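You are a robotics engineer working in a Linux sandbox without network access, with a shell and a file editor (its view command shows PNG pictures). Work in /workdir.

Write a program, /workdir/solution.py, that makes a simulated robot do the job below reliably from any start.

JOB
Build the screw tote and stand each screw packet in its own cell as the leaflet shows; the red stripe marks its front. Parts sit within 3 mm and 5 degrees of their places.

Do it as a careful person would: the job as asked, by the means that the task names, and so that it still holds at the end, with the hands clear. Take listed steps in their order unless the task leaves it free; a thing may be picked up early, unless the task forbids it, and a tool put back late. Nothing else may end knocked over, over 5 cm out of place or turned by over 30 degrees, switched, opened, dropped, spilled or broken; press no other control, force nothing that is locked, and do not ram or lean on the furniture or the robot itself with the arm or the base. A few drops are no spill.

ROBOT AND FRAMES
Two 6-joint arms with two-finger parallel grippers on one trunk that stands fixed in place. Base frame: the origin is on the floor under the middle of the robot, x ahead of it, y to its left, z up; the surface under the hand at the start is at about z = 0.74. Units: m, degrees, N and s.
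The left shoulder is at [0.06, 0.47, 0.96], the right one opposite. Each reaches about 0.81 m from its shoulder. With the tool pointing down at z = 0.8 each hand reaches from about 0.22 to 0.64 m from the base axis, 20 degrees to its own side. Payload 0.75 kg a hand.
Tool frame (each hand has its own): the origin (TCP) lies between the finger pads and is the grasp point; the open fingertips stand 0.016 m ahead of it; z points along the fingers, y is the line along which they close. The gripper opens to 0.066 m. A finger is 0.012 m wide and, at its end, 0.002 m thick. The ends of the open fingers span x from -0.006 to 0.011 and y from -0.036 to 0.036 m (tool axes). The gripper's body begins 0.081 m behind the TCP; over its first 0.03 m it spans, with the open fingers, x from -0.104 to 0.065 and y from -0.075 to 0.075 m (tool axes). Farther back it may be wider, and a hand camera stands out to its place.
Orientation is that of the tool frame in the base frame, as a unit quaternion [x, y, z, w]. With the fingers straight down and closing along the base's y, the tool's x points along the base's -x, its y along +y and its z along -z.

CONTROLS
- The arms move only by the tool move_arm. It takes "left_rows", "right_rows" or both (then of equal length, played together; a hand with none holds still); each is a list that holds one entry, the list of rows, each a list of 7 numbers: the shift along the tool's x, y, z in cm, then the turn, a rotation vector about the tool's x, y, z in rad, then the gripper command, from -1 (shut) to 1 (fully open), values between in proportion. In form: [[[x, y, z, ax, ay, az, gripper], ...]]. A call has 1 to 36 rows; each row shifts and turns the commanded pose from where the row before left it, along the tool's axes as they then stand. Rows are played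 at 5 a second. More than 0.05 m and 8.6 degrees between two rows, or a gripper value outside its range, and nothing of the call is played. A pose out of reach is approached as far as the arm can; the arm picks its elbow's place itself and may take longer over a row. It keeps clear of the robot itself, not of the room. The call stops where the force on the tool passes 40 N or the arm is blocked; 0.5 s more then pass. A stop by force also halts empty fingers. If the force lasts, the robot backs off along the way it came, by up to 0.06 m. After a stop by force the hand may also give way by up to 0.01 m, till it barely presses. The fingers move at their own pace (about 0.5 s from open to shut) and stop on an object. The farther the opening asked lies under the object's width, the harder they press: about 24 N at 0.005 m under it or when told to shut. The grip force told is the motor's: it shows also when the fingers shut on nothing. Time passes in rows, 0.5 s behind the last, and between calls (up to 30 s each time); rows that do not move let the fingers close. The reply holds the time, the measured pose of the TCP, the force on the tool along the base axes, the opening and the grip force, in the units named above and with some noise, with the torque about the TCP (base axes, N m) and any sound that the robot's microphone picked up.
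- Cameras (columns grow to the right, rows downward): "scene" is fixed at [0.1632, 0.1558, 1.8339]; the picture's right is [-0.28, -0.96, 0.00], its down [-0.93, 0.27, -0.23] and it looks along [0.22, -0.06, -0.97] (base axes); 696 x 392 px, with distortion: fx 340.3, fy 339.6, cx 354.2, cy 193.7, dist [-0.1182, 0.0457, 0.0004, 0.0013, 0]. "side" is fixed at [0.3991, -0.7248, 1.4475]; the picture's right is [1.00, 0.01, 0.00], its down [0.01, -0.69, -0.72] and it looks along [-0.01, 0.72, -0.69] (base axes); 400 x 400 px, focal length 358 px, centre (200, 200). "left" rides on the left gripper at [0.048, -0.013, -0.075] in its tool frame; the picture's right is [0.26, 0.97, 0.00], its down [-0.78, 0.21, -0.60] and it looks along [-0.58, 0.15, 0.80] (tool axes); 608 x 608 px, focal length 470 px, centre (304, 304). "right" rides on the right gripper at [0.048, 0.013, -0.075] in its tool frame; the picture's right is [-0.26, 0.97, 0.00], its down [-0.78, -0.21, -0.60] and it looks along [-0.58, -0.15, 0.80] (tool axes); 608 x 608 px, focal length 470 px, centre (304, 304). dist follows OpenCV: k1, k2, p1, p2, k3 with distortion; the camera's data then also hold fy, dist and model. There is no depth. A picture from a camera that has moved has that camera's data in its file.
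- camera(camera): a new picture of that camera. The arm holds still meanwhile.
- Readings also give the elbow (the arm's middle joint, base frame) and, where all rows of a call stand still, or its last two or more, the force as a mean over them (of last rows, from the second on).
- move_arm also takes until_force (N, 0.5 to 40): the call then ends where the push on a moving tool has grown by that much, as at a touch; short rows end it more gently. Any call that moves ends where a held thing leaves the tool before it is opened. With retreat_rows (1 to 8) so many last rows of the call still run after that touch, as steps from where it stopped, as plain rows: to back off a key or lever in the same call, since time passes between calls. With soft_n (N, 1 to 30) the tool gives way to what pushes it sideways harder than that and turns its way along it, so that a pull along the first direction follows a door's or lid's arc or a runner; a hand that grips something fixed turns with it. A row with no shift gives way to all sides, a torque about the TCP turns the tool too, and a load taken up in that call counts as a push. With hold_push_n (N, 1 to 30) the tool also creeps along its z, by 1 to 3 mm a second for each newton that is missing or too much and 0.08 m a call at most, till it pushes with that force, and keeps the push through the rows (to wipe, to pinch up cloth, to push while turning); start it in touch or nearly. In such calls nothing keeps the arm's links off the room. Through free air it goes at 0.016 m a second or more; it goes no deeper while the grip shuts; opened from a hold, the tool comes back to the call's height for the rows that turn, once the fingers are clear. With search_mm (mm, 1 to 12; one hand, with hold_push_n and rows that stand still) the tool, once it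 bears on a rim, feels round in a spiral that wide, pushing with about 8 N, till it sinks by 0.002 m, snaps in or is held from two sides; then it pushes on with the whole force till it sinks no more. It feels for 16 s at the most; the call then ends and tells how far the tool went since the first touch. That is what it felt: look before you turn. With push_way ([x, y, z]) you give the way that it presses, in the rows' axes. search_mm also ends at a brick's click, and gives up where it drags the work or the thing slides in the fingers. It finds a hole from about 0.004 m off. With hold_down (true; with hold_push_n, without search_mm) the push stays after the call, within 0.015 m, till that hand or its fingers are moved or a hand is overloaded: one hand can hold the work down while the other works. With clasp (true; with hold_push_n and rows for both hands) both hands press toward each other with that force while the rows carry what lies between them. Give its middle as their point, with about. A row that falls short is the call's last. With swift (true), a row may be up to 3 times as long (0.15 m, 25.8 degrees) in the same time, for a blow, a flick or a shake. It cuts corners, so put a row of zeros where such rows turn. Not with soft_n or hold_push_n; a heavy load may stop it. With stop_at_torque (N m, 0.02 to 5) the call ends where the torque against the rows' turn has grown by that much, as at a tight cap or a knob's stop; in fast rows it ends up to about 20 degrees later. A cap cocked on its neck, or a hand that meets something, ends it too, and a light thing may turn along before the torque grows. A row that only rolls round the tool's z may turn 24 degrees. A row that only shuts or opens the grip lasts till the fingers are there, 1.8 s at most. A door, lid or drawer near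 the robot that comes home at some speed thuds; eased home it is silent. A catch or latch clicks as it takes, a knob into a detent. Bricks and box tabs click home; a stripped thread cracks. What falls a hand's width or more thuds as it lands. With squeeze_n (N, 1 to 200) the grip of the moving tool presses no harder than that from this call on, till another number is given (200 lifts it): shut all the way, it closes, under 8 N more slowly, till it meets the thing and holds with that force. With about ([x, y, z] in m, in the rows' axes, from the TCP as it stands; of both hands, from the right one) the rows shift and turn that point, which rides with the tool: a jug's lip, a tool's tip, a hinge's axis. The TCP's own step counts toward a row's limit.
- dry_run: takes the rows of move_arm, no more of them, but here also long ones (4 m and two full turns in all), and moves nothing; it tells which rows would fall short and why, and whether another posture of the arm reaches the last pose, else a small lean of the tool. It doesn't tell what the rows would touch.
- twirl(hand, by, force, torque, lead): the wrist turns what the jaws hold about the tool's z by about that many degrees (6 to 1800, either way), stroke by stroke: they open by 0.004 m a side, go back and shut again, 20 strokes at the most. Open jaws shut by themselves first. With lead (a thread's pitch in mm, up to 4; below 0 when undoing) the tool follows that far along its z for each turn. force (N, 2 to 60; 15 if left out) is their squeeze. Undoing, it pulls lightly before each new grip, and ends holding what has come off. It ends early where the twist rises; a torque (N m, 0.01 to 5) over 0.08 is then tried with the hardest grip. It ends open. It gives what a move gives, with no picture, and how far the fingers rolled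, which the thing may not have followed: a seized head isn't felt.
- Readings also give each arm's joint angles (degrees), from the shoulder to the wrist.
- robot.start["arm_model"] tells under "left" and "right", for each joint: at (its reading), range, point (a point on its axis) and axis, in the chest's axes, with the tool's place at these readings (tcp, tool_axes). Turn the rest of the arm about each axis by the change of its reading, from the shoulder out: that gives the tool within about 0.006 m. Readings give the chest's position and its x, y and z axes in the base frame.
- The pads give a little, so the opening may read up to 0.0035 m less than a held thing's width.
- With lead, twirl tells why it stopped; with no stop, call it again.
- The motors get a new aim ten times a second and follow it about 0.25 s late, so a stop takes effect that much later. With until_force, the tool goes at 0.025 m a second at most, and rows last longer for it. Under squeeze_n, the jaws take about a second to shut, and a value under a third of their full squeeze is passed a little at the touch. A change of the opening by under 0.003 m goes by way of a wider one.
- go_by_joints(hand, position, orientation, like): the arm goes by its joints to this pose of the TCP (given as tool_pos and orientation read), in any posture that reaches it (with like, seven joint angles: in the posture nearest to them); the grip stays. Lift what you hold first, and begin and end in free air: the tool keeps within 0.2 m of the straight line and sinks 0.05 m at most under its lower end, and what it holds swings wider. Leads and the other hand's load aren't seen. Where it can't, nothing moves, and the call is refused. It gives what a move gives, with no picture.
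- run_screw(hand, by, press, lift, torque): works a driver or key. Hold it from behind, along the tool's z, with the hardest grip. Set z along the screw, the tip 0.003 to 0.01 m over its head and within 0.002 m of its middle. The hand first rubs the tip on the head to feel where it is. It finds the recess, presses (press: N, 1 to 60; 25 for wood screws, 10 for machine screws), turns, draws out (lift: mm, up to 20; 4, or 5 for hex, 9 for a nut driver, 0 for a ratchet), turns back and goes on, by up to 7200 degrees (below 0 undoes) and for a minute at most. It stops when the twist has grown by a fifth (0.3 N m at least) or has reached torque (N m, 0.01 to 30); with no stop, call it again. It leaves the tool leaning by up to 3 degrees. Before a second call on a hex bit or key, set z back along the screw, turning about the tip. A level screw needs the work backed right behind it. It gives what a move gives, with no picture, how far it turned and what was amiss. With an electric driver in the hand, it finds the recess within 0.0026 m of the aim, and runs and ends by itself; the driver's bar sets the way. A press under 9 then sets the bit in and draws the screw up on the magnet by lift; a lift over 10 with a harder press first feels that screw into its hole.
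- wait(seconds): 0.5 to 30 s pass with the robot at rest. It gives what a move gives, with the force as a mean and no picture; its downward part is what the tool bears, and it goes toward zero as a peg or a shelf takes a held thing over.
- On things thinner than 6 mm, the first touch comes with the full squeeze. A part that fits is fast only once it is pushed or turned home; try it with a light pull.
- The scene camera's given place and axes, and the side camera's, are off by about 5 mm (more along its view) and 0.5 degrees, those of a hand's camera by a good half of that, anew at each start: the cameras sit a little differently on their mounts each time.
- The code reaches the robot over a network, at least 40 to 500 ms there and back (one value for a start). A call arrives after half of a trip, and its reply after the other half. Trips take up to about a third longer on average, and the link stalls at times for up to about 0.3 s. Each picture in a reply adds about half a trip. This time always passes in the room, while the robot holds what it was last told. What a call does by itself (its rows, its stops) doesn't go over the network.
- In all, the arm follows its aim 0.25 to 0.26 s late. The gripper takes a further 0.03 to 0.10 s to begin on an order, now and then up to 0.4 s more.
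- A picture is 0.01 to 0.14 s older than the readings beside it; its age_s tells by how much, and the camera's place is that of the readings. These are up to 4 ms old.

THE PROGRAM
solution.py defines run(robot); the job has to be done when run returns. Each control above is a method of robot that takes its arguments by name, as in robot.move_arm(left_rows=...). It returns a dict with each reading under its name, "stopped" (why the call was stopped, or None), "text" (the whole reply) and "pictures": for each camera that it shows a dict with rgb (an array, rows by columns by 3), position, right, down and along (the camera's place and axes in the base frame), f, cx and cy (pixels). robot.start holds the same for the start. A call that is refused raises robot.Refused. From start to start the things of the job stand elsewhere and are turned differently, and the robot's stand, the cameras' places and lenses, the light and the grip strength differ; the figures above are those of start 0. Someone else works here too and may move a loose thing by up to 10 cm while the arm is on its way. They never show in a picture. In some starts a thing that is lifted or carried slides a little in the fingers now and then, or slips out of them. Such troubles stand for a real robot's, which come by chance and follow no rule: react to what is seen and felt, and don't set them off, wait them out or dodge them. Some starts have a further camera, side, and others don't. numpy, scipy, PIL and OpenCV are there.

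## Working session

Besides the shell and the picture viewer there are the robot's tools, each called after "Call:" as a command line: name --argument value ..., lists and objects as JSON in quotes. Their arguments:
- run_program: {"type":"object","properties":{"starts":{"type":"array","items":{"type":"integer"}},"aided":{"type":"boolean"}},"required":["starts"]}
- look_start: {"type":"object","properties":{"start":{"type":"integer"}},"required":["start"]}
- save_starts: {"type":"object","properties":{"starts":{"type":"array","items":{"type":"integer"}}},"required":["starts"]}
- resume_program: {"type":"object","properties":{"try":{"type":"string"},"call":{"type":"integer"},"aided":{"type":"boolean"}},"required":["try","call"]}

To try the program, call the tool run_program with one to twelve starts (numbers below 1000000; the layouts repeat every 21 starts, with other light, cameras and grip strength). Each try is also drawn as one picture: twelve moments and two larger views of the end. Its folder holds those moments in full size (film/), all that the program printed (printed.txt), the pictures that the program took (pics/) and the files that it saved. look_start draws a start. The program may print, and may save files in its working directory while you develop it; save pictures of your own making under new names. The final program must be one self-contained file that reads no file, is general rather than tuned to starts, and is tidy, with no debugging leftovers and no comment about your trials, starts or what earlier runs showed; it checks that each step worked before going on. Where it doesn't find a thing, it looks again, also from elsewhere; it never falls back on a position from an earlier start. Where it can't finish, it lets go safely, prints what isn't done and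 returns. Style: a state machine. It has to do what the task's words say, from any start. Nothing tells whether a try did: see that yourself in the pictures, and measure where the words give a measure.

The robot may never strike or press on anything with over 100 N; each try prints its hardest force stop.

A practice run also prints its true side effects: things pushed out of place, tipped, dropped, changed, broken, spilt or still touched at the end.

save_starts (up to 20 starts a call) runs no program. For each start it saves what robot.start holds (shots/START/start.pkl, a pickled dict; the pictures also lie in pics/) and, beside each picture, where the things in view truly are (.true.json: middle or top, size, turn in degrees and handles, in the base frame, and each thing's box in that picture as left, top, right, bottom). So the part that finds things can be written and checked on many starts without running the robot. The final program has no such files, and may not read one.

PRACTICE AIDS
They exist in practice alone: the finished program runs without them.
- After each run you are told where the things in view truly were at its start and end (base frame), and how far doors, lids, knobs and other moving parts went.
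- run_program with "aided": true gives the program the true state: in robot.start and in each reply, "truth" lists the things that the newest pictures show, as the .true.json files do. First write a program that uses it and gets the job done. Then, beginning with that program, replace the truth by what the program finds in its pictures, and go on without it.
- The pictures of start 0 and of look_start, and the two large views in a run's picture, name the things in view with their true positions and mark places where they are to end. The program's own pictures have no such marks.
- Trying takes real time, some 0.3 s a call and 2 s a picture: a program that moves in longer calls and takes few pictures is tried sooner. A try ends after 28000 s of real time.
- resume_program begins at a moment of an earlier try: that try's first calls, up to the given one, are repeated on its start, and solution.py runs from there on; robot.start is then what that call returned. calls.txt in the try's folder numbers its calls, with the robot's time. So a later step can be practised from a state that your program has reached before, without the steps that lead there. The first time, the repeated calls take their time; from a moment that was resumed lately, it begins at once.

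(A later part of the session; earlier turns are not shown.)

```bash
cd /workdir && cat src/d_vision.py
```

```text
# ---------------------------------------------------------------------------------------------
# Pictures
# ---------------------------------------------------------------------------------------------

DIRECTIONS = 8


def sample(image, pixels, how=cv2.INTER_LINEAR):
    flat = pixels.reshape(len(pixels), -1, 2).astype(np.float32)
    values = cv2.remap(image, flat, None, how, borderMode=cv2.BORDER_REPLICATE)
    return values.reshape(pixels.shape[:-1] + image.shape[2:])


def some(count, most):
    return np.unique(np.linspace(0, count - 1, min(count, most)).astype(int))


def anneal(guesses, rate, shake, blurs, count):
    """Random search: rates the guesses ever more sharply and breeds new ones from the best."""
    for blur in blurs[:-1]:
        best = guesses[np.argsort(-rate(guesses, blur))[:count // 25]]
        guesses = np.concatenate([best, shake(np.repeat(best, 24, 0), blur)])
    scores = rate(guesses, blurs[-1])
    return guesses[scores.argmax()], scores.max()


class View:
    """One picture with its camera, its tints and its edges."""

    def __init__(self, picture, frame):
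        self.frame = frame
        self.focal = np.array([picture['f'], picture.get('fy', picture['f'])])
        self.centre = np.array([picture['cx'], picture['cy']]) - .5
        self.distortion = picture.get('dist')
        self.raw = cv2.GaussianBlur(np.asarray(picture['rgb'], np.float32), (0, 0), .7)
        self.limit = np.array(self.raw.shape[1::-1]) - 1
        self.covered = np.pad(np.zeros(self.limit[::-1] - 5, np.uint8), 3, constant_values=1)

    def cover(self, points, margin, mask=None):
        """Marks the outline of these points as hidden."""
        local = carry(inverse(self.frame.pose), points)
        if local[:, 2].max() > .01:
            local[:, 2] = np.maximum(local[:, 2], .004)
            hull = cv2.convexHull(self.project(local).round().astype(np.int32))
            mask = self.covered if mask is None else mask
            cv2.fillConvexPoly(mask, hull, 1)
            cv2.polylines(mask, [hull], True, 1, max(1, 2 * margin))

    def cover_balls(self, centres, radii):
        local = carry(inverse(self.frame.pose), centres)
        for point, radius in zip(local, radii):
            if point[2] > .4 * norm(point):
                size = self.focal[0] * radius * norm(point) / point[2] ** 2
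                cv2.circle(self.covered, self.project(point).round().astype(int), int(size) + 2, 1, -1)

    def balance(self, table_points):
        """Scales the colours so that the table, which shows at these points, gets its usual grey."""
        pixels = self.pixels(table_points)
        pixels = pixels[self.shows(pixels)]
        colours = sample(self.raw, pixels) if len(pixels) > 30 else self.raw[::8, ::8].reshape(-1, 3)
        grey = colours[np.ptp(colours, axis=1) <= .3 * colours.max(1)]
        table = np.median(grey, 0) if len(grey) > 10 else np.array([120, 128, 131])
        self.image = (self.raw * [.47, .5, .515] / np.maximum(table, 10)).astype(np.float32)
        hue, self.saturation, self.value = cv2.split(cv2.cvtColor(self.image, cv2.COLOR_RGB2HSV))
        self.hue = (hue + 30) % 360 - 30
        self.tints = np.array([(self.hue > low) & (self.hue < high) & (self.saturation > least) & (self.value > .07)
                               for low, high, least in TINTS.values()])

    def tint(self, name):
        return self.tints[list(TINTS).index(name)]

    def edge_distance(self):
        """For each direction, how far each pixel is from an edge that runs that way."""
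        image = np.sqrt(self.image)
        along_x, along_y = cv2.Sobel(image, -1, 1, 0), cv2.Sobel(image, -1, 0, 1)
        strongest = (along_x ** 2 + along_y ** 2).argmax(2)[..., None]
        along_x, along_y = (np.take_along_axis(g, strongest, 2)[..., 0] * 1000 for g in (along_x, along_y))
        least = max(45, 3.2 * np.median(np.hypot(along_x, along_y)[::4, ::4]))
        edges = cv2.Canny(along_x.astype(np.int16), along_y.astype(np.int16), least, 1.8 * least, L2gradient=True) > 0
        direction = np.arctan2(along_y[edges], along_x[edges]) * DIRECTIONS / math.pi
        fields = []
        for i in range(DIRECTIONS):
            blank = np.ones(edges.shape, np.uint8)
            blank[edges] = np.abs((direction - i + DIRECTIONS / 2) % DIRECTIONS - DIRECTIONS / 2) > .9
            fields.append(cv2.distanceTransform(blank, cv2.DIST_L2, 3))
        return np.minimum(fields, 1000)

    def project(self, local):
        flat = local[..., :2] / np.maximum(local[..., 2:], 1e-3)
        if self.distortion is not None:
            k1, k2, p1, p2, k3 = self.distortion
            flat = np.clip(flat, -2, 2)
            square = dot(flat, flat)[..., None]
            skew = 2 * (flat @ [p2, p1])[..., None]
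            flat = flat * (1 + square * (k1 + square * (k2 + square * k3)) + skew) + square * [p2, p1]
        return flat * self.focal + self.centre

    def pixels(self, points):
        return self.project(carry(inverse(self.frame.pose), points))

    def ground(self, pixels, height):
        """Where the rays through these pixels meet a level."""
        matrix = np.array([[self.focal[0], 0, self.centre[0]], [0, self.focal[1], self.centre[1]], [0, 0, 1]])
        distortion = None if self.distortion is None else np.array(self.distortion, float)
        flat = cv2.undistortPoints(np.array(pixels, float).reshape(-1, 1, 2), matrix, distortion)[:, 0]
        pose = self.frame.pose
        rays = rotate(pose, np.c_[flat, np.ones(len(flat))])
        return pose[:3, 3] + rays * ((height - pose[2, 3]) / np.minimum(rays[:, 2], -1e-3))[:, None]

    def index(self, pixels):
        whole = np.clip(pixels + .5, 0, self.limit).astype(np.intp)
        return whole[..., 1], whole[..., 0]

    def shows(self, pixels):
        return self.covered[self.index(pixels)] == 0

    def nearness(self, pixels, normals, blur):
        """One on an edge that runs across the normal, falling to zero away from it."""
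        direction = np.round(np.arctan2(normals[..., 1], normals[..., 0]) * DIRECTIONS / math.pi).astype(int)
        return 1 / (1 + (self.edge_distance[(direction % DIRECTIONS, *self.index(pixels))] / blur) ** 2)

    def outline(self, shape, poses, chosen=slice(None)):
        """A shape's edge points in the camera's axes, their normals in the picture, whether they
        face the camera, and on which side the shape lies (zero where it is on both)."""
        local = inverse(self.frame.pose) @ poses
        edges, radius = shape.edges[chosen], shape.radius[chosen]
        points, tangents = carry(local, edges[:, 0]), rotate(local, edges[:, 1])
        sight = unit(inverse(local)[..., None, :3, 3] - edges[:, 0])
        across = unit(np.cross(tangents, points))
        first, second = dot(sight, edges[:, 2]), dot(sight, edges[:, 3])
        most, least = np.maximum(first, second), np.minimum(first, second)
        distinct = least * 6 * MM * self.focal[0] > np.minimum(2.5 * points[..., 2], 1.2)
        faces = (most > .05) & ((least < 0) | distinct) | (radius != 0)
        faces &= (np.abs(dot(sight, edges[:, 1])) < .96) & (points[..., 2] > .02)
        side = np.sign(dot(across, rotate(local, edges[:, 2] + edges[:, 3]))) * (least < 0) + np.sign(radius)
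        return points + radius[:, None] * across, unit(across[..., :2]), faces, side

    def visible(self, shape, pose, solids):
        """The numbers of the edge points that nothing hides."""
        points, _, faces, _ = self.outline(shape, pose)
        chosen = np.flatnonzero(faces & self.shows(self.project(points)))
        camera = self.frame.pose
        return chosen[~solids.hide(camera[:3, 3], carry(camera, points[chosen]))]

    def painted(self, thing, others):
        """The share of a thing that should show, and the share of that which has its tint."""
        points = carry(thing.pose, thing.shape.paint)
        pixels = self.pixels(points)
        shown = self.shows(pixels) & ~others.hide(self.frame.pose[:3, 3], points)
        right = self.tints[(thing.shape.paint_tint, *self.index(pixels))]
        return shown.mean(), right[shown].sum() / max(shown.sum(), 1)

    def groove(self, pose, solids):
        """Above zero if a groove shows on the +x face of a post at this pose, below zero if none does."""
        eye = self.frame.pose[:3, 3]
        sight = unit(carry(inverse(pose), eye) - [.011, 0, .03])
        total = 0
        for rims, along, weight in ((grid([11], (-3.5, 3.5), range(5, 42, 4)), Z, 2.5 * sight[0] - .3),
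                                    (grid((7.7, 8.6, 9.5), (-3.5, 3.5), [POST_TOP]), X, min(sight[2] - .4, .5))):
            points = carry(pose, rims * MM)
            pixels = self.pixels(points)
            normals = unit(self.pixels(points + rotate(pose, along) * MM) - pixels)[:, ::-1] * [1, -1]
            distance, found = self.trace(pixels, normals, 2, .035)
            shown = self.shows(pixels) & ~solids.hide(eye, points)
            total += np.clip(weight, 0, 1) * np.mean(shown * ((found & (np.abs(distance) < 1.2)) - .35))
        return 2 * total

    def trace(self, pixels, normals, reach, least=.017):
        """How far along each normal the nearest clear edge lies, and whether there is one."""
        steps = np.arange(-reach - 1, reach + 1.1, .5)
        line = pixels[:, None] + steps[:, None] * normals[:, None]
        sideways = (normals[:, ::-1] * [1, -1])[:, None]
        profile = sum(sample(self.image, line + k * sideways, cv2.INTER_CUBIC) for k in (-1.2, 0, 1.2)) / 3
        slope = norm(profile[:, 2:] - profile[:, :-2], axis=2)
        before, here, after = slope[:, :-2], slope[:, 1:-1], slope[:, 2:]
        contrast = here / (norm(profile[:, 2:-2], axis=2) + .25)
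        peak = (here >= before) & (here >= after) & (contrast > least)
        merit = peak * np.sqrt(np.minimum(contrast, .12)) * np.exp(-(steps[2:-2] / reach) ** 2)
        best = np.arange(len(pixels)), merit.argmax(1)
        bend = np.minimum(before[best] - 2 * here[best] + after[best], -1e-9)
        return steps[2:-2][best[1]] + np.clip(.25 * (before[best] - after[best]) / bend, -.25, .25), peak[best]

    def search(self, shape, guesses, taken, tumble=False, count=750):
        """The best pose of a shape near any of the guesses, and its score. Taken pixels tell nothing."""
        edges, dabs = some(len(shape.edges), 170), some(len(shape.paint), 70)
        pixel = np.median(norm(guesses[:, :3, 3] - self.frame.pose[:3, 3], axis=1)) / self.focal[0]
        unknown = (self.covered | taken) > 0

        def rate(poses, blur):
            points, normals, faces, side = self.outline(shape, poses, edges)
            pixels = self.project(points)
            weight = faces * (.5 + .5 * np.abs(side))
            near = np.where(unknown[self.index(pixels)], .3, self.nearness(pixels, normals, blur))
            at = self.index(self.pixels(carry(poses, shape.paint[dabs])))
            filled = np.where(unknown[at], .35, self.tints[(shape.paint_tint[dabs], *at)])
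            return dot(near, weight) / (weight.sum(1) + 1e-9) * filled.mean(1)

        def shake(poses, blur):
            steps = RANDOM.normal(size=(len(poses), 6)) * blur * pixel * (1 if tumble else np.array([1, 1, 0, 0, 0, 1]))
            arm = rotate(poses, shape.corners - shape.middle)
            steps[:, 3:] /= np.sqrt((dot(arm, arm)[..., None] - arm ** 2).max(1))
            middle = carry(poses, shape.middle)
            return shift(middle) @ motion(steps) @ shift(-middle) @ poses

        first = max(2.5, .14 * shape.size / pixel)
        return anneal(guesses, rate, shake, np.geomspace(first, 1.2, 9 if tumble else 5), count)


class Fit:
    """Fits the edges of some things to one picture, within what the belief allows."""

    def __init__(self, view, things, scenery):
        self.view, self.things, self.belief = view, things, view.frame.belief
        self.scenery = [thing for thing in scenery if thing not in things]
        self.start = self.belief.mean.copy()
        jacobian = np.vstack([thing.relative_jacobian(view.frame) for thing in things])
        values, vectors = np.linalg.eigh(jacobian @ self.belief.cov @ jacobian.T)
        sigmas = np.sqrt(np.maximum(values, 1e-12))
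        self.root = (vectors * sigmas).reshape(len(things), 6, -1)
        self.gain = self.belief.cov @ jacobian.T @ vectors / sigmas
        self.state = np.zeros(len(values))      # in standard deviations
        self.cov = np.eye(len(values))
        self.shares = {thing: (0, 0.0) for thing in things}
        self.count, self.quality = 0, 0.0
        try:
            if self.select() and self.capture():
                self.refine()
        finally:
            self.belief.mean = self.start.copy()

    def move_to(self, state):
        self.state = state
        self.belief.mean = self.start + self.gain @ state

    def select(self):
        solids = Solids.of(self.scenery + self.things)
        self.chosen = [self.view.visible(thing.shape, thing.pose, solids) for thing in self.things]
        self.count = sum(map(len, self.chosen))
        return self.count >= 10

    def flow(self, thing, root, points):
        """The pixels of points in the camera's axes, and how they move with the state."""
        local = inverse(self.view.frame.pose) @ thing.pose
        axes = local[:3, :3].T[:, None]
        moves = np.concatenate([axes + 0 * points, np.cross(axes, points - local[:3, 3])])
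        pixels = self.view.project(points)
        return pixels, np.moveaxis(self.view.project(points + 1e-5 * moves) - pixels, 0, -1) / 1e-5 @ root

    def edges(self):
        rows = []
        for number, (thing, root, chosen) in enumerate(zip(self.things, self.root, self.chosen)):
            points, normals, _, side = self.view.outline(thing.shape, thing.pose, chosen)
            segment = thing.shape.segment[chosen]
            rows.append((*self.flow(thing, root, points), normals, side, np.bincount(segment)[segment],
                         points[:, 2], np.full(len(chosen), number)))
        return map(np.concatenate, zip(*rows))

    def dabs(self):
        rows, camera, solids = [], self.view.frame.pose, Solids.of(self.scenery)
        for thing, root in zip(self.things, self.root):
            points = carry(thing.pose, thing.shape.paint)
            shown = self.view.shows(self.view.pixels(points)) & ~solids.hide(camera[:3, 3], points)
            rows.append((*self.flow(thing, root, carry(inverse(camera), points[shown])), thing.shape.paint_tint[shown]))
        return map(np.concatenate, zip(*rows))

    def capture(self):
        """Searches for the rough fit, where the doubt spans more than a few pixels."""
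        pixels, flow, normals = (a[some(len(a), 130)] for a in itertools.islice(self.edges(), 3))
        _, spans, ways = np.linalg.svd(np.einsum('ni,nik->nk', normals, flow) / math.sqrt(len(flow)), False)
        if spans[0] < 1.3:
            return True
        spans, ways = spans[:8], ways[:8]
        spots, spot_flow, tints = (a[some(len(a), 60)] for a in self.dabs())
        flow, spot_flow = flow @ ways.T, spot_flow @ ways.T

        def rate(states, blur):
            near = self.view.nearness(pixels + np.tensordot(states, flow, (1, 2)), normals, blur).mean(1)
            filled = self.view.tints[(tints, *self.view.index(spots + np.tensordot(states, spot_flow, (1, 2))))]
            return near + .5 * filled.sum(1) / (len(tints) + 3) - .004 * dot(states, states)

        def shake(states, blur):
            return states + RANDOM.normal(size=states.shape) * np.minimum(.5 * blur / (spans + 1e-9), .5)

        first = max(2.0, min(spans[0] / 3, 12))
        guesses = RANDOM.normal(size=(3000 if spans[0] > 5 else 750, len(spans))) * np.minimum(spans / first, 1.2)
        guesses[0] = 0
        best, _ = anneal(guesses, rate, shake, np.geomspace(first, 1.5, 3 + int(2.5 * math.log(first))), 750)
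        self.move_to(best @ ways)
        return self.select()

    def refine(self):
        for reach in (3.5, 2.5, 2, 2):
            pixels, flow, normals, side, peers, depth, owner = self.edges()
            distance, found = self.view.trace(pixels, normals, reach)
            swell = .25 * side[:, None] * (owner[:, None] == np.arange(len(self.things)))
            slopes = np.c_[np.einsum('ni,nik->nk', normals, flow), swell]
            state = np.r_[self.state, np.zeros(len(self.things))]
            wanted = distance + slopes @ state
            trust = found / (.4 ** 2 + peers * (.2 ** 2 + (.06 * MM * self.view.focal[0] / depth) ** 2))
            for scale in (reach / 2, reach / 3, reach / 4):
                weight = trust / (1 + ((wanted - slopes @ state) / scale) ** 2)
                cov = np.linalg.inv(np.eye(len(state)) + slopes.T * weight @ slopes)
                state = cov @ (slopes.T @ (weight * wanted))
            self.move_to(state[:len(self.state)])
        self.cov = cov[:len(self.state), :len(self.state)]
        good = found & (np.abs(wanted - slopes @ state) < np.maximum(.8, .25 * MM * self.view.focal[0] / depth))
        self.quality = good.mean()
        self.shares = {thing: ((owner == i).sum(), good[owner == i].sum() / max((owner == i).sum(), 1))
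                       for i, thing in enumerate(self.things)}

    @property
    def merit(self):
        return self.quality - .003 * self.state @ self.state

    def accept(self):
        self.belief.mean = self.start + self.gain @ self.state
        self.belief.cov -= self.gain @ (np.eye(len(self.cov)) - self.cov) @ self.gain.T
        self.belief.cov = (self.belief.cov + self.belief.cov.T) / 2
```

```bash
cd /workdir && cat src/e_arm.py src/f_room.py
```

```text
# ---------------------------------------------------------------------------------------------
# The arms
# ---------------------------------------------------------------------------------------------

UPPER_ARM, FOREARM, HAND = np.array([.05955, 0, .3]), .3, .1997
JOINT_AXES = (2, 1, 1, 0, 1, 0)
LINKS = (IDENTITY, shift(UPPER_ARM) @ about(1, -math.pi / 2), shift(FOREARM * X), IDENTITY, IDENTITY,
         shift(HAND * X) @ about(1, math.pi / 2))
LOWEST, HIGHEST = np.array([[-165, -60, 30, -166, 12, -166], [165, 65, 160, 166, 119, 166]]) * DEG
OPEN = .066
FINGERTIP = np.array([2.9, 0, 16]) * MM
CAMERA_MOUNTS = {'left': motion(np.array([.04828, -.01274, -.07438, -.5445, -.4188, 1.2634])),
                 'right': motion(np.array([.04837, .01282, -.07484, -.4492, -.5831, 1.7600]))}
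# A finger's sections in mm: z, its inner and outer face, and its two rims.
FINGER = np.array([[16, 0, 1.5, -2.1, 7.9], [-30, 5, 22, -20, 17], [-41, 6.2, 25, -24, 22], [-50, 7, 26, -28, 30],
                   [-61, 7.5, 26, -30, 30], [-72, 7.5, 26, -21, 20]])
# Balls that hold the rest of the hand: x, y, z and radius in mm.
HAND_BALLS = np.array([*[(x, y, -85, 14) for x in (-9, 9) for y in range(-68, 69, 17)],
                       (52, -12, -86, 23), (52, 12, -86, 23), (30, 0, -105, 25), (-88, 0, -116, 32),
                       (-52, 0, -122, 28), (0, 0, -125, 42), (0, 0, -160, 44), (0, 0, -200, 48)]) * MM


def chain(joints):
    """The frames of the six joints and of the tool, from the shoulder."""
    frames = [np.broadcast_to(IDENTITY, joints.shape[:-1] + (4, 4))]
    for i, (axis, link) in enumerate(zip(JOINT_AXES, LINKS)):
        frames.append(frames[-1] @ about(axis, joints[..., i]) @ link)
    return frames


def unchain(pose):
    """The joint angles for a tool pose; the arm is stretched toward one that is out of reach."""
    wrist = pose[..., :3, 3] - HAND * pose[..., :3, 2]
    span, upper = np.clip(norm(wrist, axis=-1), .05, .603), norm(UPPER_ARM)
    waist, rise = np.arctan2(wrist[..., 1], wrist[..., 0]), np.arcsin(unit(wrist)[..., 2])
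    shoulder = math.atan2(UPPER_ARM[2], UPPER_ARM[0]) - rise
    shoulder -= np.arccos((upper ** 2 + span ** 2 - FOREARM ** 2) / (2 * upper * span))
    pitch = np.arccos((FOREARM ** 2 + span ** 2 - upper ** 2) / (2 * FOREARM * span)) - rise
    rest = about(1, -pitch) @ about(2, -waist) @ pose @ about(1, -math.pi / 2)
    return np.stack([waist, shoulder, pitch + math.pi / 2 - shoulder, np.arctan2(rest[..., 1, 0], -rest[..., 2, 0]),
                     np.arccos(np.clip(rest[..., 0, 0], -1, 1)), np.arctan2(rest[..., 0, 1], rest[..., 0, 2])], -1)


def twists(frames):
    """The motion that each joint gives to everything beyond it."""
    axes = np.array([frame[:3, axis] for frame, axis in zip(frames, JOINT_AXES)])
    return np.c_[np.cross([frame[:3, 3] for frame in frames[:6]], axes), axes].T


def burden(joints):
    """The torque of the arm's own weight at each joint."""
    frames = chain(joints)
    torque, moves = np.zeros(6), twists(frames)
    for link, point, mass in ((2, (-.075, 0, .04), .8), (3, (-.115, 0, 0), .73), (6, (-.02, 0, -.1), .7)):
        lift = moves[2] + np.cross(moves[3:].T, carry(frames[link], np.array(point)))[:, 2]
        torque[:link] -= 9.81 * mass * lift[:link]
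    return torque


def finger_section(z, side, width):
    inner, outer, left, right = (np.interp(-z, -FINGER[:, 0], column) for column in FINGER.T[1:])
    return (grid((left, right), (inner, outer), [z]) * MM + width / 2 * Y) * [1, side, 1]


@functools.lru_cache(maxsize=256)
def hand_balls(width):
    balls = []
    for side, z in itertools.product((-1, 1), (15.3, 13, 10, 6, 1, -5, -12, -20, -29, -38, -47, -57, -66)):
        corners = finger_section(z, side, width)
        low, high = corners.min(0), corners.max(0)
        radius = (high[1] - low[1]) / 2
        balls += [(x, low[1] + radius, low[2], radius) for x in np.linspace(low[0] + radius, high[0] - radius, 3)]
    return np.vstack([balls, HAND_BALLS])


class Stopped(Trouble):
    """The robot ended a move early."""


class Arm:
    """An arm whose true pose differs from its readings, and whose joints stick within a dead band."""
    DRIFT = spread(.35, .08)

    def __init__(self, robot, belief, side):
        self.robot, self.belief, self.side = robot, belief, side
        self.outward = 1 if side == 'left' else -1
        self.signs = np.array([-self.outward, 1, 1, -self.outward, 1, -self.outward])
        self.shoulder = np.array([.06, .47 * self.outward, .96])
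        self.base = Frame(belief, None, shift(self.shoulder), spread((6, 6, 4), .35))
        self.zeros = belief.add(np.array([1.2, .7, .7, 3, 2.5, 3.5]) * DEG)
        self.sag = belief.add(np.array([.01, .05, .12, .3, .3, 1.5]) * DEG)
        self.drift = Frame(belief, self, IDENTITY, self.DRIFT)
        self.tool = Frame(belief, self.drift, IDENTITY, self.DRIFT)
        self.camera = Frame(belief, self.tool, CAMERA_MOUNTS[side], spread(3.3, .3))
        self.other = self.held = self.joints = self.command = None
        self.grip = OPEN
        self.bias = np.zeros((2, 6))    # learnt: where each joint stops, going down and going up
        self.read(robot.start)

    @property
    def error(self):
        return self.belief.mean[self.zeros] + self.belief.mean[self.sag] * self.torque

    @property
    def pose(self):
        return self.base.pose @ chain(self.joints + self.error)[-1]

    def jacobian(self):
        out, moves = self.base.jacobian(), adjoint(self.base.pose) @ twists(chain(self.joints + self.error))
        out[:, self.zeros], out[:, self.sag] = moves, moves * self.torque
        return out

    def tool_at(self, joints):
        return self.base.pose @ chain(joints + self.error)[-1] @ self.drift.local @ self.tool.local

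    def solve(self, poses):
        """The readings that put the tool at these poses."""
        return unchain(inverse(self.base.pose) @ poses @ inverse(self.drift.local @ self.tool.local)) - self.error

    @staticmethod
    def leeway(joints):
        """How far the joints are inside their ranges; below zero the pose is out of reach."""
        return np.minimum(joints - LOWEST, HIGHEST - joints).min(-1)

    def balls(self, joints, width):
        """The middles and radii of balls that hold the hand and the arm."""
        frames, base, hand = chain(joints + self.error), self.base.pose, hand_balls(round(width, 4))
        steps = np.linspace(0, 1, 7)[:-1, None]
        middles = [carry(base @ frames[6], hand[:, :3]), carry(base @ frames[2], steps * FOREARM * X),
                   carry(base @ frames[2], (1 - steps) * [-UPPER_ARM[2], 0, UPPER_ARM[0]])[..., 3:, :]]
        return np.concatenate(middles, -2), np.r_[hand[:, 3], [.045] * 9]

    def note(self, joints, sigmas):
        moved = 0 if self.joints is None else norm(joints - self.joints)
        self.joints, self.torque = joints, burden(joints)
        self.belief.fade(self.drift.slot, math.exp(-moved / 1.5), self.DRIFT)
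        self.belief.fade(self.tool.slot, 0, sigmas)

    def read(self, reply):
        """Merges the joint readings with the tool's, whose noise is independent of theirs."""
        self.angles = list(reply[f'{self.side}_joint angles'])
        joints = np.delete(self.angles, 2) * DEG * self.signs
        told = shift(reply[f'{self.side}_tool_pos'])
        told[:3, :3] = Rotation.from_quat(reply[f'{self.side}_orientation']).as_matrix()
        frames, sigmas = chain(joints), spread(.3, .115)
        tool = shift(self.shoulder) @ frames[-1]
        slopes = np.vstack([adjoint(inverse(frames[-1])) @ twists(frames) / sigmas[:, None], np.eye(6) / (.06 * DEG)])
        self.note(joints + np.linalg.lstsq(slopes, np.r_[offset(tool, told) / sigmas, np.zeros(6)], None)[0],
                  spread(.27, .06))
        self.width = reply[f'{self.side}_width']

    def photograph(self):
        """A picture; its camera data tell the joints more finely than the readings do."""
        picture = self.robot.camera(camera=self.side)['pictures'][self.side]
        joints = unchain(shift(-self.shoulder) @ camera_pose(picture) @ inverse(CAMERA_MOUNTS[self.side]))
        if np.abs(joints - self.joints).max() < 10 * DEG:
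            self.note(joints, spread(.05, .015))
        return picture

    def band(self, joints):
        """How far each joint ends from its command, after going down and after going up."""
        load = burden(joints)[1]
        middle = np.array([0, -1.0 + .25 * load, .25, 0, .1, 0]) * DEG
        half = np.array([.15, .3 + .09 * load, .45, .25, .25, .15]) * DEG
        return middle + np.array([half, -half]) + self.bias

    def sync(self):
        """Gives the arm a known command that leaves it where it is."""
        joints = self.joints - self.band(self.joints).mean(0)
        pose = shift(self.shoulder) @ chain(joints)[-1]
        self.read(self.robot.go_by_joints(hand=self.side, position=pose[:3, 3].tolist(), like=self.angles,
                                          orientation=Rotation.from_matrix(pose[:3, :3]).as_quat().tolist()))
        self.command = joints

    def send(self, commands):
        """Plays joint commands as rows of the tool. Returns the text of the last reply."""
        if self.command is None:
            self.sync()
        points = [self.command]
        for goal in commands:
            step = offset(chain(points[-1])[-1], chain(goal)[-1])
            points.extend(np.linspace(points[-1], goal, 2 + int(max(norm(step[:3]) / .046, norm(step[3:]) / .142)))[1:])
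        poses = chain(np.array(points))[-1]
        rows = np.c_[offset(poses[:-1], poses[1:]) * [100, 100, 100, 1, 1, 1],
                     np.full(len(poses) - 1, np.clip(2 * self.grip / OPEN - 1, -1, 1))].tolist()
        for first in range(0, len(rows), 36):
            self.command = None
            reply = self.robot.move_arm(**{f'{self.side}_rows': [rows[first:first + 36]]})
            self.read(reply)
            self.other.read(reply)
            if reply['stopped'] or 'out of reach' in reply['text']:
                raise Stopped(f'the {self.side} arm stopped: {reply["stopped"] or "out of reach"}')
        self.command = points[-1]
        return reply['text']

    def commands(self, path):
        """The commands that lead the joints along a path, across their dead bands."""
        out, at, way = [], self.joints, np.zeros(6)
        for joints in path:
            moving = np.abs(joints - at) > .012 * DEG
            way, at = np.where(moving, np.sign(joints - at), way), np.where(moving, joints, at)
            down, up = self.band(joints)
            out.append(joints - (down * (1 - way) + up * (1 + way)) / 2)
        return out, way

    def follow(self, path, free=True):
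        """Moves along a path and ends in the middle of the dead band, where the arm does not creep."""
        commands, way = self.commands(path)
        before, goal = self.joints, path[-1]
        text = self.send(commands + [commands[-1], goal - self.band(goal).mean(0)])
        if free:
            miss = np.clip(self.joints - goal, -.4 * DEG, .4 * DEG)
            self.bias += .4 * miss * [way < 0, way > 0]
        return text

    def line(self, pose, step, start=None):
        """The joints along a straight line to a tool pose."""
        start = self.tool.pose if start is None else start
        whole = offset(start, pose)
        count = 1 + int((norm(whole[:3]) + .15 * norm(whole[3:])) / step)
        path = self.solve(start @ motion(np.linspace(0, 1, count + 1)[1:, None] * whole))
        if self.leeway(path).min() < -7 * DEG or np.abs(np.diff(path, axis=0)).max(initial=0) > 45 * DEG:
            raise Trouble(f'the {self.side} arm cannot follow a line there')
        return path

    def glide(self, pose, step=.012, free=True):
        return self.follow(self.line(pose, step), free)

    def settle(self, pose, within=.8 * MM):
        for _ in range(3):
            if norm(offset(self.tool.pose, pose)[:3]) > within:
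                self.glide(pose)

    def set_grip(self, width):
        if width != self.grip:
            self.grip = width
            self.send([self.joints - self.band(self.joints).mean(0)] * 2)


def camera_pose(picture):
    pose = shift(picture['position'])
    pose[:3, :3] = Rotation.from_matrix(np.array([picture[k] for k in ('right', 'down', 'along')]).T).as_matrix()
    return pose
# ---------------------------------------------------------------------------------------------
# The room: finding the things and keeping track of them
# ---------------------------------------------------------------------------------------------

WORK_AREA = np.array([[.17, -.75], [.86, .8]])
BASE_PLATE = (Shape('plate', 'wood').box(200, 620, -100, 0), shift([-.03, 0, .835]))
PEDESTAL = Shape('pedestal', 'wood').box(75, 75, -130, -20)
GOOD_FIT = .6      # the share of a thing's edge points that must lie on edges in the picture
ON_TABLE = spread((4, 4, .1), (.1, .1, 4))


class Room:
    def __init__(self, robot):
        self.robot, self.belief = robot, Belief()
        self.arms = left, right = [Arm(robot, self.belief, side) for side in ('left', 'right')]
        left.other, right.other = right, left
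        self.overhead = Frame(self.belief, None, camera_pose(robot.start['pictures']['scene']), spread((5, 5, 10), .5))
        self.floor, self.rack, self.holder = (Thing(self.belief, shape) for shape in (FLOOR, RACK, HOLDER))
        self.boards = [Thing(self.belief, shape) for shape, _ in RACK_SLOTS]
        self.small = [Thing(self.belief, shape) for shape in (*PACKETS.values(), RAIL, RAIL, POST, POST, POST, POST)]
        self.things = [self.floor, self.rack, self.holder, *self.boards, *self.small]
        self.table = np.float32([[.3, -.4], [.75, -.4], [.75, .5], [.3, .5]])      # its outline
        self.leaflet = None     # its shape and pose

    @property
    def present(self):
        return [thing for thing in self.things if thing.found]

    def family(self, root):
        return [root] + [thing for thing in self.present if thing.parent is root]

    def solids(self, without=()):
        fixed = [BASE_PLATE] + [(PEDESTAL, shift(arm.shoulder)) for arm in self.arms]
        return Solids(fixed + [self.leaflet] * bool(self.leaflet) +
                      [(thing.shape, thing.pose) for thing in self.present if thing not in without])

    def inside_table(self, points):
        """How far the points lie inside the table's outline."""
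        sides = unit(np.roll(self.table, -1, 0) - self.table)
        return dot(points[..., None, :2] - self.table, sides[:, ::-1] * [-1, 1]).min(-1)

    def view(self, picture, frame):
        view = View(picture, frame)
        for arm in self.arms:
            own = frame is arm.camera
            margin = int(7 + 4 * arm.camera.doubt(arm.tool)[:3].max() / MM) if own else 1 + 3 * bool(frame.parent)
            for side, levels in itertools.product((-1, 1), itertools.pairwise(FINGER[:, 0])):
                corners = np.vstack([finger_section(z, side, arm.width) for z in levels])
                view.cover(carry(arm.tool.pose, corners), margin)
            if not own:
                middles, radii = arm.balls(arm.joints, arm.width)
                view.cover_balls(middles[radii > .012], radii[radii > .012])
        points = grid(np.arange(.2, .85, .015), np.arange(-.6, .7, .015), [TABLE_Z])
        points = points[(self.inside_table(points) > .01) & view.shows(view.pixels(points))]
        points = points[some(len(points), 500)]
        view.balance(points[~self.solids().hide(frame.pose[:3, 3], points)])
        return view

    def overview(self):
        return self.view(self.robot.camera(camera='scene')['pictures']['scene'], self.overhead)

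    def look(self, *arms):
        pictures = [arm.photograph() for arm in arms]
        return [self.view(picture, arm.camera) for picture, arm in zip(pictures, arms)]

    def map_table(self, view):
        """Finds the table's outline and the leaflet in the overhead picture."""
        cell = .004
        xs, ys = np.arange(.1, 1.2, cell), np.arange(-.95, .95, cell)
        points = grid(xs, ys, [TABLE_Z])
        pixels = view.pixels(points)
        plate = Solids([BASE_PLATE]).hide(view.frame.pose[:3, 3], points)
        colours = sample(view.image, pixels.reshape(len(xs), len(ys), 2))
        light, warm = colours.mean(2), (colours[..., 0] - colours[..., 2]) / (colours.mean(2) + .01)
        shown = (view.shows(pixels) & ~plate).reshape(light.shape)

        def patch(mask, weight):
            mask = cv2.morphologyEx((mask & shown).astype(np.uint8), cv2.MORPH_OPEN, np.ones((5, 5), np.uint8))
            labels = cv2.connectedComponents(mask, connectivity=4)[1].ravel()
            votes = np.bincount(labels, weight * (labels > 0))
            if votes.max() < 300:
                raise Trouble('the table or the leaflet is not in view')
            return points[labels == votes.argmax()]

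        central = (np.abs(points[:, 1] - .05) < .45) & (points[:, 0] < .92)
        top = patch((warm < .03) & (light > .27) & (light < .75), central)
        corners = cv2.boxPoints(cv2.minAreaRect(top[:, :2].astype(np.float32)))
        self.table = corners if cv2.contourArea(corners, True) > 0 else corners[::-1]
        paper = patch((warm > -.02) & (warm < .22) & (light > .62), central & (self.inside_table(points) > .03))
        hull = cv2.approxPolyDP(cv2.convexHull(paper[:, :2].astype(np.float32)), .012, True)[:, 0]
        sides = np.roll(hull, -1, 0) - hull
        foot = (-sides[:, 1] * np.sign(cv2.contourArea(hull, True))).argmax()
        ends = hull[foot], hull[foot] + sides[foot]
        left, right = sorted(ends, key=lambda end: -end[1])
        shape = Shape('leaflet', 'wood')
        for rise in range(0, 300, 50):
            shape.box(norm(right - left) / 2 / MM + 10, 100, rise, rise + 50, y=97 + .25 * rise, painted=False)
        self.leaflet = shape, shift([*(left + right) / 2, TABLE_Z]) @ about(2, math.atan2(*(right - left)[::-1]))

    def taken(self, view, without):
        """The pixels that show known things."""
        mask = np.zeros_like(view.covered)
        for thing in self.present:
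            if thing not in without:
                for corners in carry(thing.pose, thing.shape.corners).reshape(-1, 8, 3):
                    view.cover(corners, 1, mask)
        return mask

    def spot(self, view, shape, taken, attitudes=(IDENTITY,), level=TABLE_Z, near=None, count=2500):
        """The best pose of a shape that stands on a level, anywhere or near a point, and its score."""
        free = (view.tint(shape.tint) & ((taken | view.covered) == 0)).astype(np.uint8)
        depth = cv2.distanceTransform(free, cv2.DIST_L2, 3)
        pixels = np.argwhere(depth > 1.2)
        if len(pixels) < 4:
            return IDENTITY, 0
        pixels = pixels[RANDOM.integers(len(pixels), size=20000)]
        attitudes = np.array(attitudes)[RANDOM.integers(len(attitudes), size=len(pixels))]
        heights = level - rotate(attitudes, shape.corners - shape.middle)[..., 2].min(-1)
        points = view.ground(pixels[:, ::-1], heights)
        keep = self.inside_table(points) > .008 if near is None else norm((points - near)[:, :2], axis=1) < shape.size
        keep &= (points[:, :2] > WORK_AREA[0]).all(1) & (points[:, :2] < WORK_AREA[1]).all(1)
        chosen = np.flatnonzero(keep)[:2 * count]
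        chosen = chosen[~Solids([self.leaflet]).hide(view.frame.pose[:3, 3], points[chosen])]
        if not len(chosen):
            return IDENTITY, 0
        chosen = np.resize(chosen, count)
        guesses = shape.resting(about(2, RANDOM.uniform(0, 2 * math.pi, count)) @ attitudes[chosen], points[chosen], level)
        return view.search(shape, guesses, taken)

    def sight(self, view, thing, near=None):
        """The best pose of a thing on the table or in the holder, and its score."""
        shape = FULL_RACK if thing is self.rack else thing.shape
        options = [self.spot(view, shape, self.taken(view, [thing]), near=near)]
        if shape is POST and self.holder.found:
            holes = self.holder.pose @ shift(grid(HOLDER_HOLES, [0], [HOLDER_HEIGHT]) * MM)
            holes = holes if near is None else holes[norm((holes[:, :3, 3] - near)[:, :2], axis=1) < .025]
            if len(holes):
                options.append(view.search(shape, holes, self.taken(view, [thing, self.holder]), count=100))
        return max(options, key=lambda option: option[1])

    def adopt(self, view, thing, pose):
        """Believes that the thing is where the picture shows it."""
        thing.reset(None, pose, ON_TABLE * [10, 10, 1, 1, 1, 5])
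        pixel = norm(pose[:3, 3] - view.frame.pose[:3, 3]) / view.focal[0]
        error = 1.2 * pixel + MM
        thing.pin(view.frame, pose, [error, error, 1, 1, 1, 2 * error / thing.shape.size], shift(thing.middle))
        thing.found, thing.checked = True, False
        thing.facing[:] = 0

    def discover(self, view, thing):
        """Looks for a thing whose place is not known."""
        pose, thing.score = self.sight(view, thing)
        if thing.score > .4:
            self.adopt(view, thing, pose)
            if thing is self.rack:
                for board, (_, at) in zip(self.boards, RACK_SLOTS):
                    board.reset(thing, shift(at), spread((1, .5, .2), (1, .1, .3)))
                    board.found = board.checked = True
        return thing.found

    def examine(self, view, thing):
        """Settles from close by how a thing stands that has been seen from afar."""
        pose, score = self.sight(view, thing, thing.middle)
        if score > .3:
            self.adopt(view, thing, pose)
            thing.checked = self.follow(view, [thing]).quality > GOOD_FIT
        return thing.checked

    def follow(self, view, things, slacks=()):
        """Fits things to a picture, allowing ever larger moves of the first if they do not fit well."""
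        fit, cov = Fit(view, things, self.present), self.belief.cov
        for slack in slacks:
            if fit.quality < .85:
                self.belief.cov = cov.copy()
                things[0].loosen(*slack)
                wider = Fit(view, things, self.present)
                if wider.merit > max(fit.merit + .1, GOOD_FIT):
                    fit, cov = wider, self.belief.cov
                self.belief.cov = cov
        if fit.quality > GOOD_FIT:
            fit.accept()
            if view.frame.parent:
                self.vote(view, things[0])
        return fit

    def vote(self, view, thing):
        """Gathers evidence of which way a post's grooves or a packet's label face."""
        count = len(thing.facing)
        if count == 1:
            return
        turns = about(2, np.arange(count) * 2 * math.pi / count)
        solids, eye = Solids.of(self.present), view.frame.pose[:3, 3]
        marks = np.zeros(count)
        for i, pose in enumerate(thing.pose @ turns):
            if thing.shape is POST:
                marks[i] = view.groove(pose, solids)
            elif rotate(pose, -Y) @ unit(eye - thing.middle) > .3:
                points = carry(pose, grid(range(-18, 19, 6), [-21], range(12, 50, 4)) * MM)
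                pixels = view.pixels(points)
                at = view.index(pixels[view.shows(pixels) & ~solids.hide(eye, points)])
                marks[i] = (1 - 2.0 * view.tint(thing.shape.tint)[at]).sum() / 40
        thing.facing += marks + np.roll(marks, -1) if thing.shape is POST else marks
        best = thing.facing.argmax()
        if best:
            thing.relabel(turns[best])
            thing.facing = np.roll(thing.facing, -best)

    def confirm(self, view, thing):
        """Whether a hand's picture shows the thing about where it is believed to be."""
        if thing.checked or thing.shape.size > .06:
            thing.loosen(spread(.3, .3))
            slacks = [(spread((size, size, .1), (.1, .1, size / thing.shape.size / 15)), shift(thing.middle)) for size in (2, 8)]
            thing.checked = self.follow(view, self.family(thing), slacks).quality > GOOD_FIT
        return thing.checked or thing.parent is None and self.examine(view, thing)

    def rest(self, thing):
        """Believes that a thing has come to rest on the table."""
        pose, flat = thing.pose, level(thing.pose)
        pose = thing.shape.resting(about(2, heading(pose @ inverse(flat))) @ flat, thing.middle)
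        thing.reset(None, pose, spread(.1, .1))
        thing.loosen(spread((2, 2, 0), (0, 0, 2)), shift(thing.middle))

    def track(self, view, without=()):
        """Updates all that shows well in a hand's picture."""
        eye = view.frame.pose[:3, 3]
        for thing in self.present:
            if thing.parent is None and thing not in without and norm(thing.middle - eye) < .3 + 2 * thing.shape.size:
                group = self.family(thing)
                shown, _ = view.painted(thing, Solids.of(t for t in self.present if t not in group))
                if thing in (self.floor, self.rack):
                    if shown > .15:
                        thing.checked |= self.follow(view, group).quality > GOOD_FIT
                elif shown > .6 and thing.checked:
                    self.follow(view, [thing])
                elif shown > .9 and view.frame.doubt()[3:].max() < .7 * DEG:
                    self.examine(view, thing)
```

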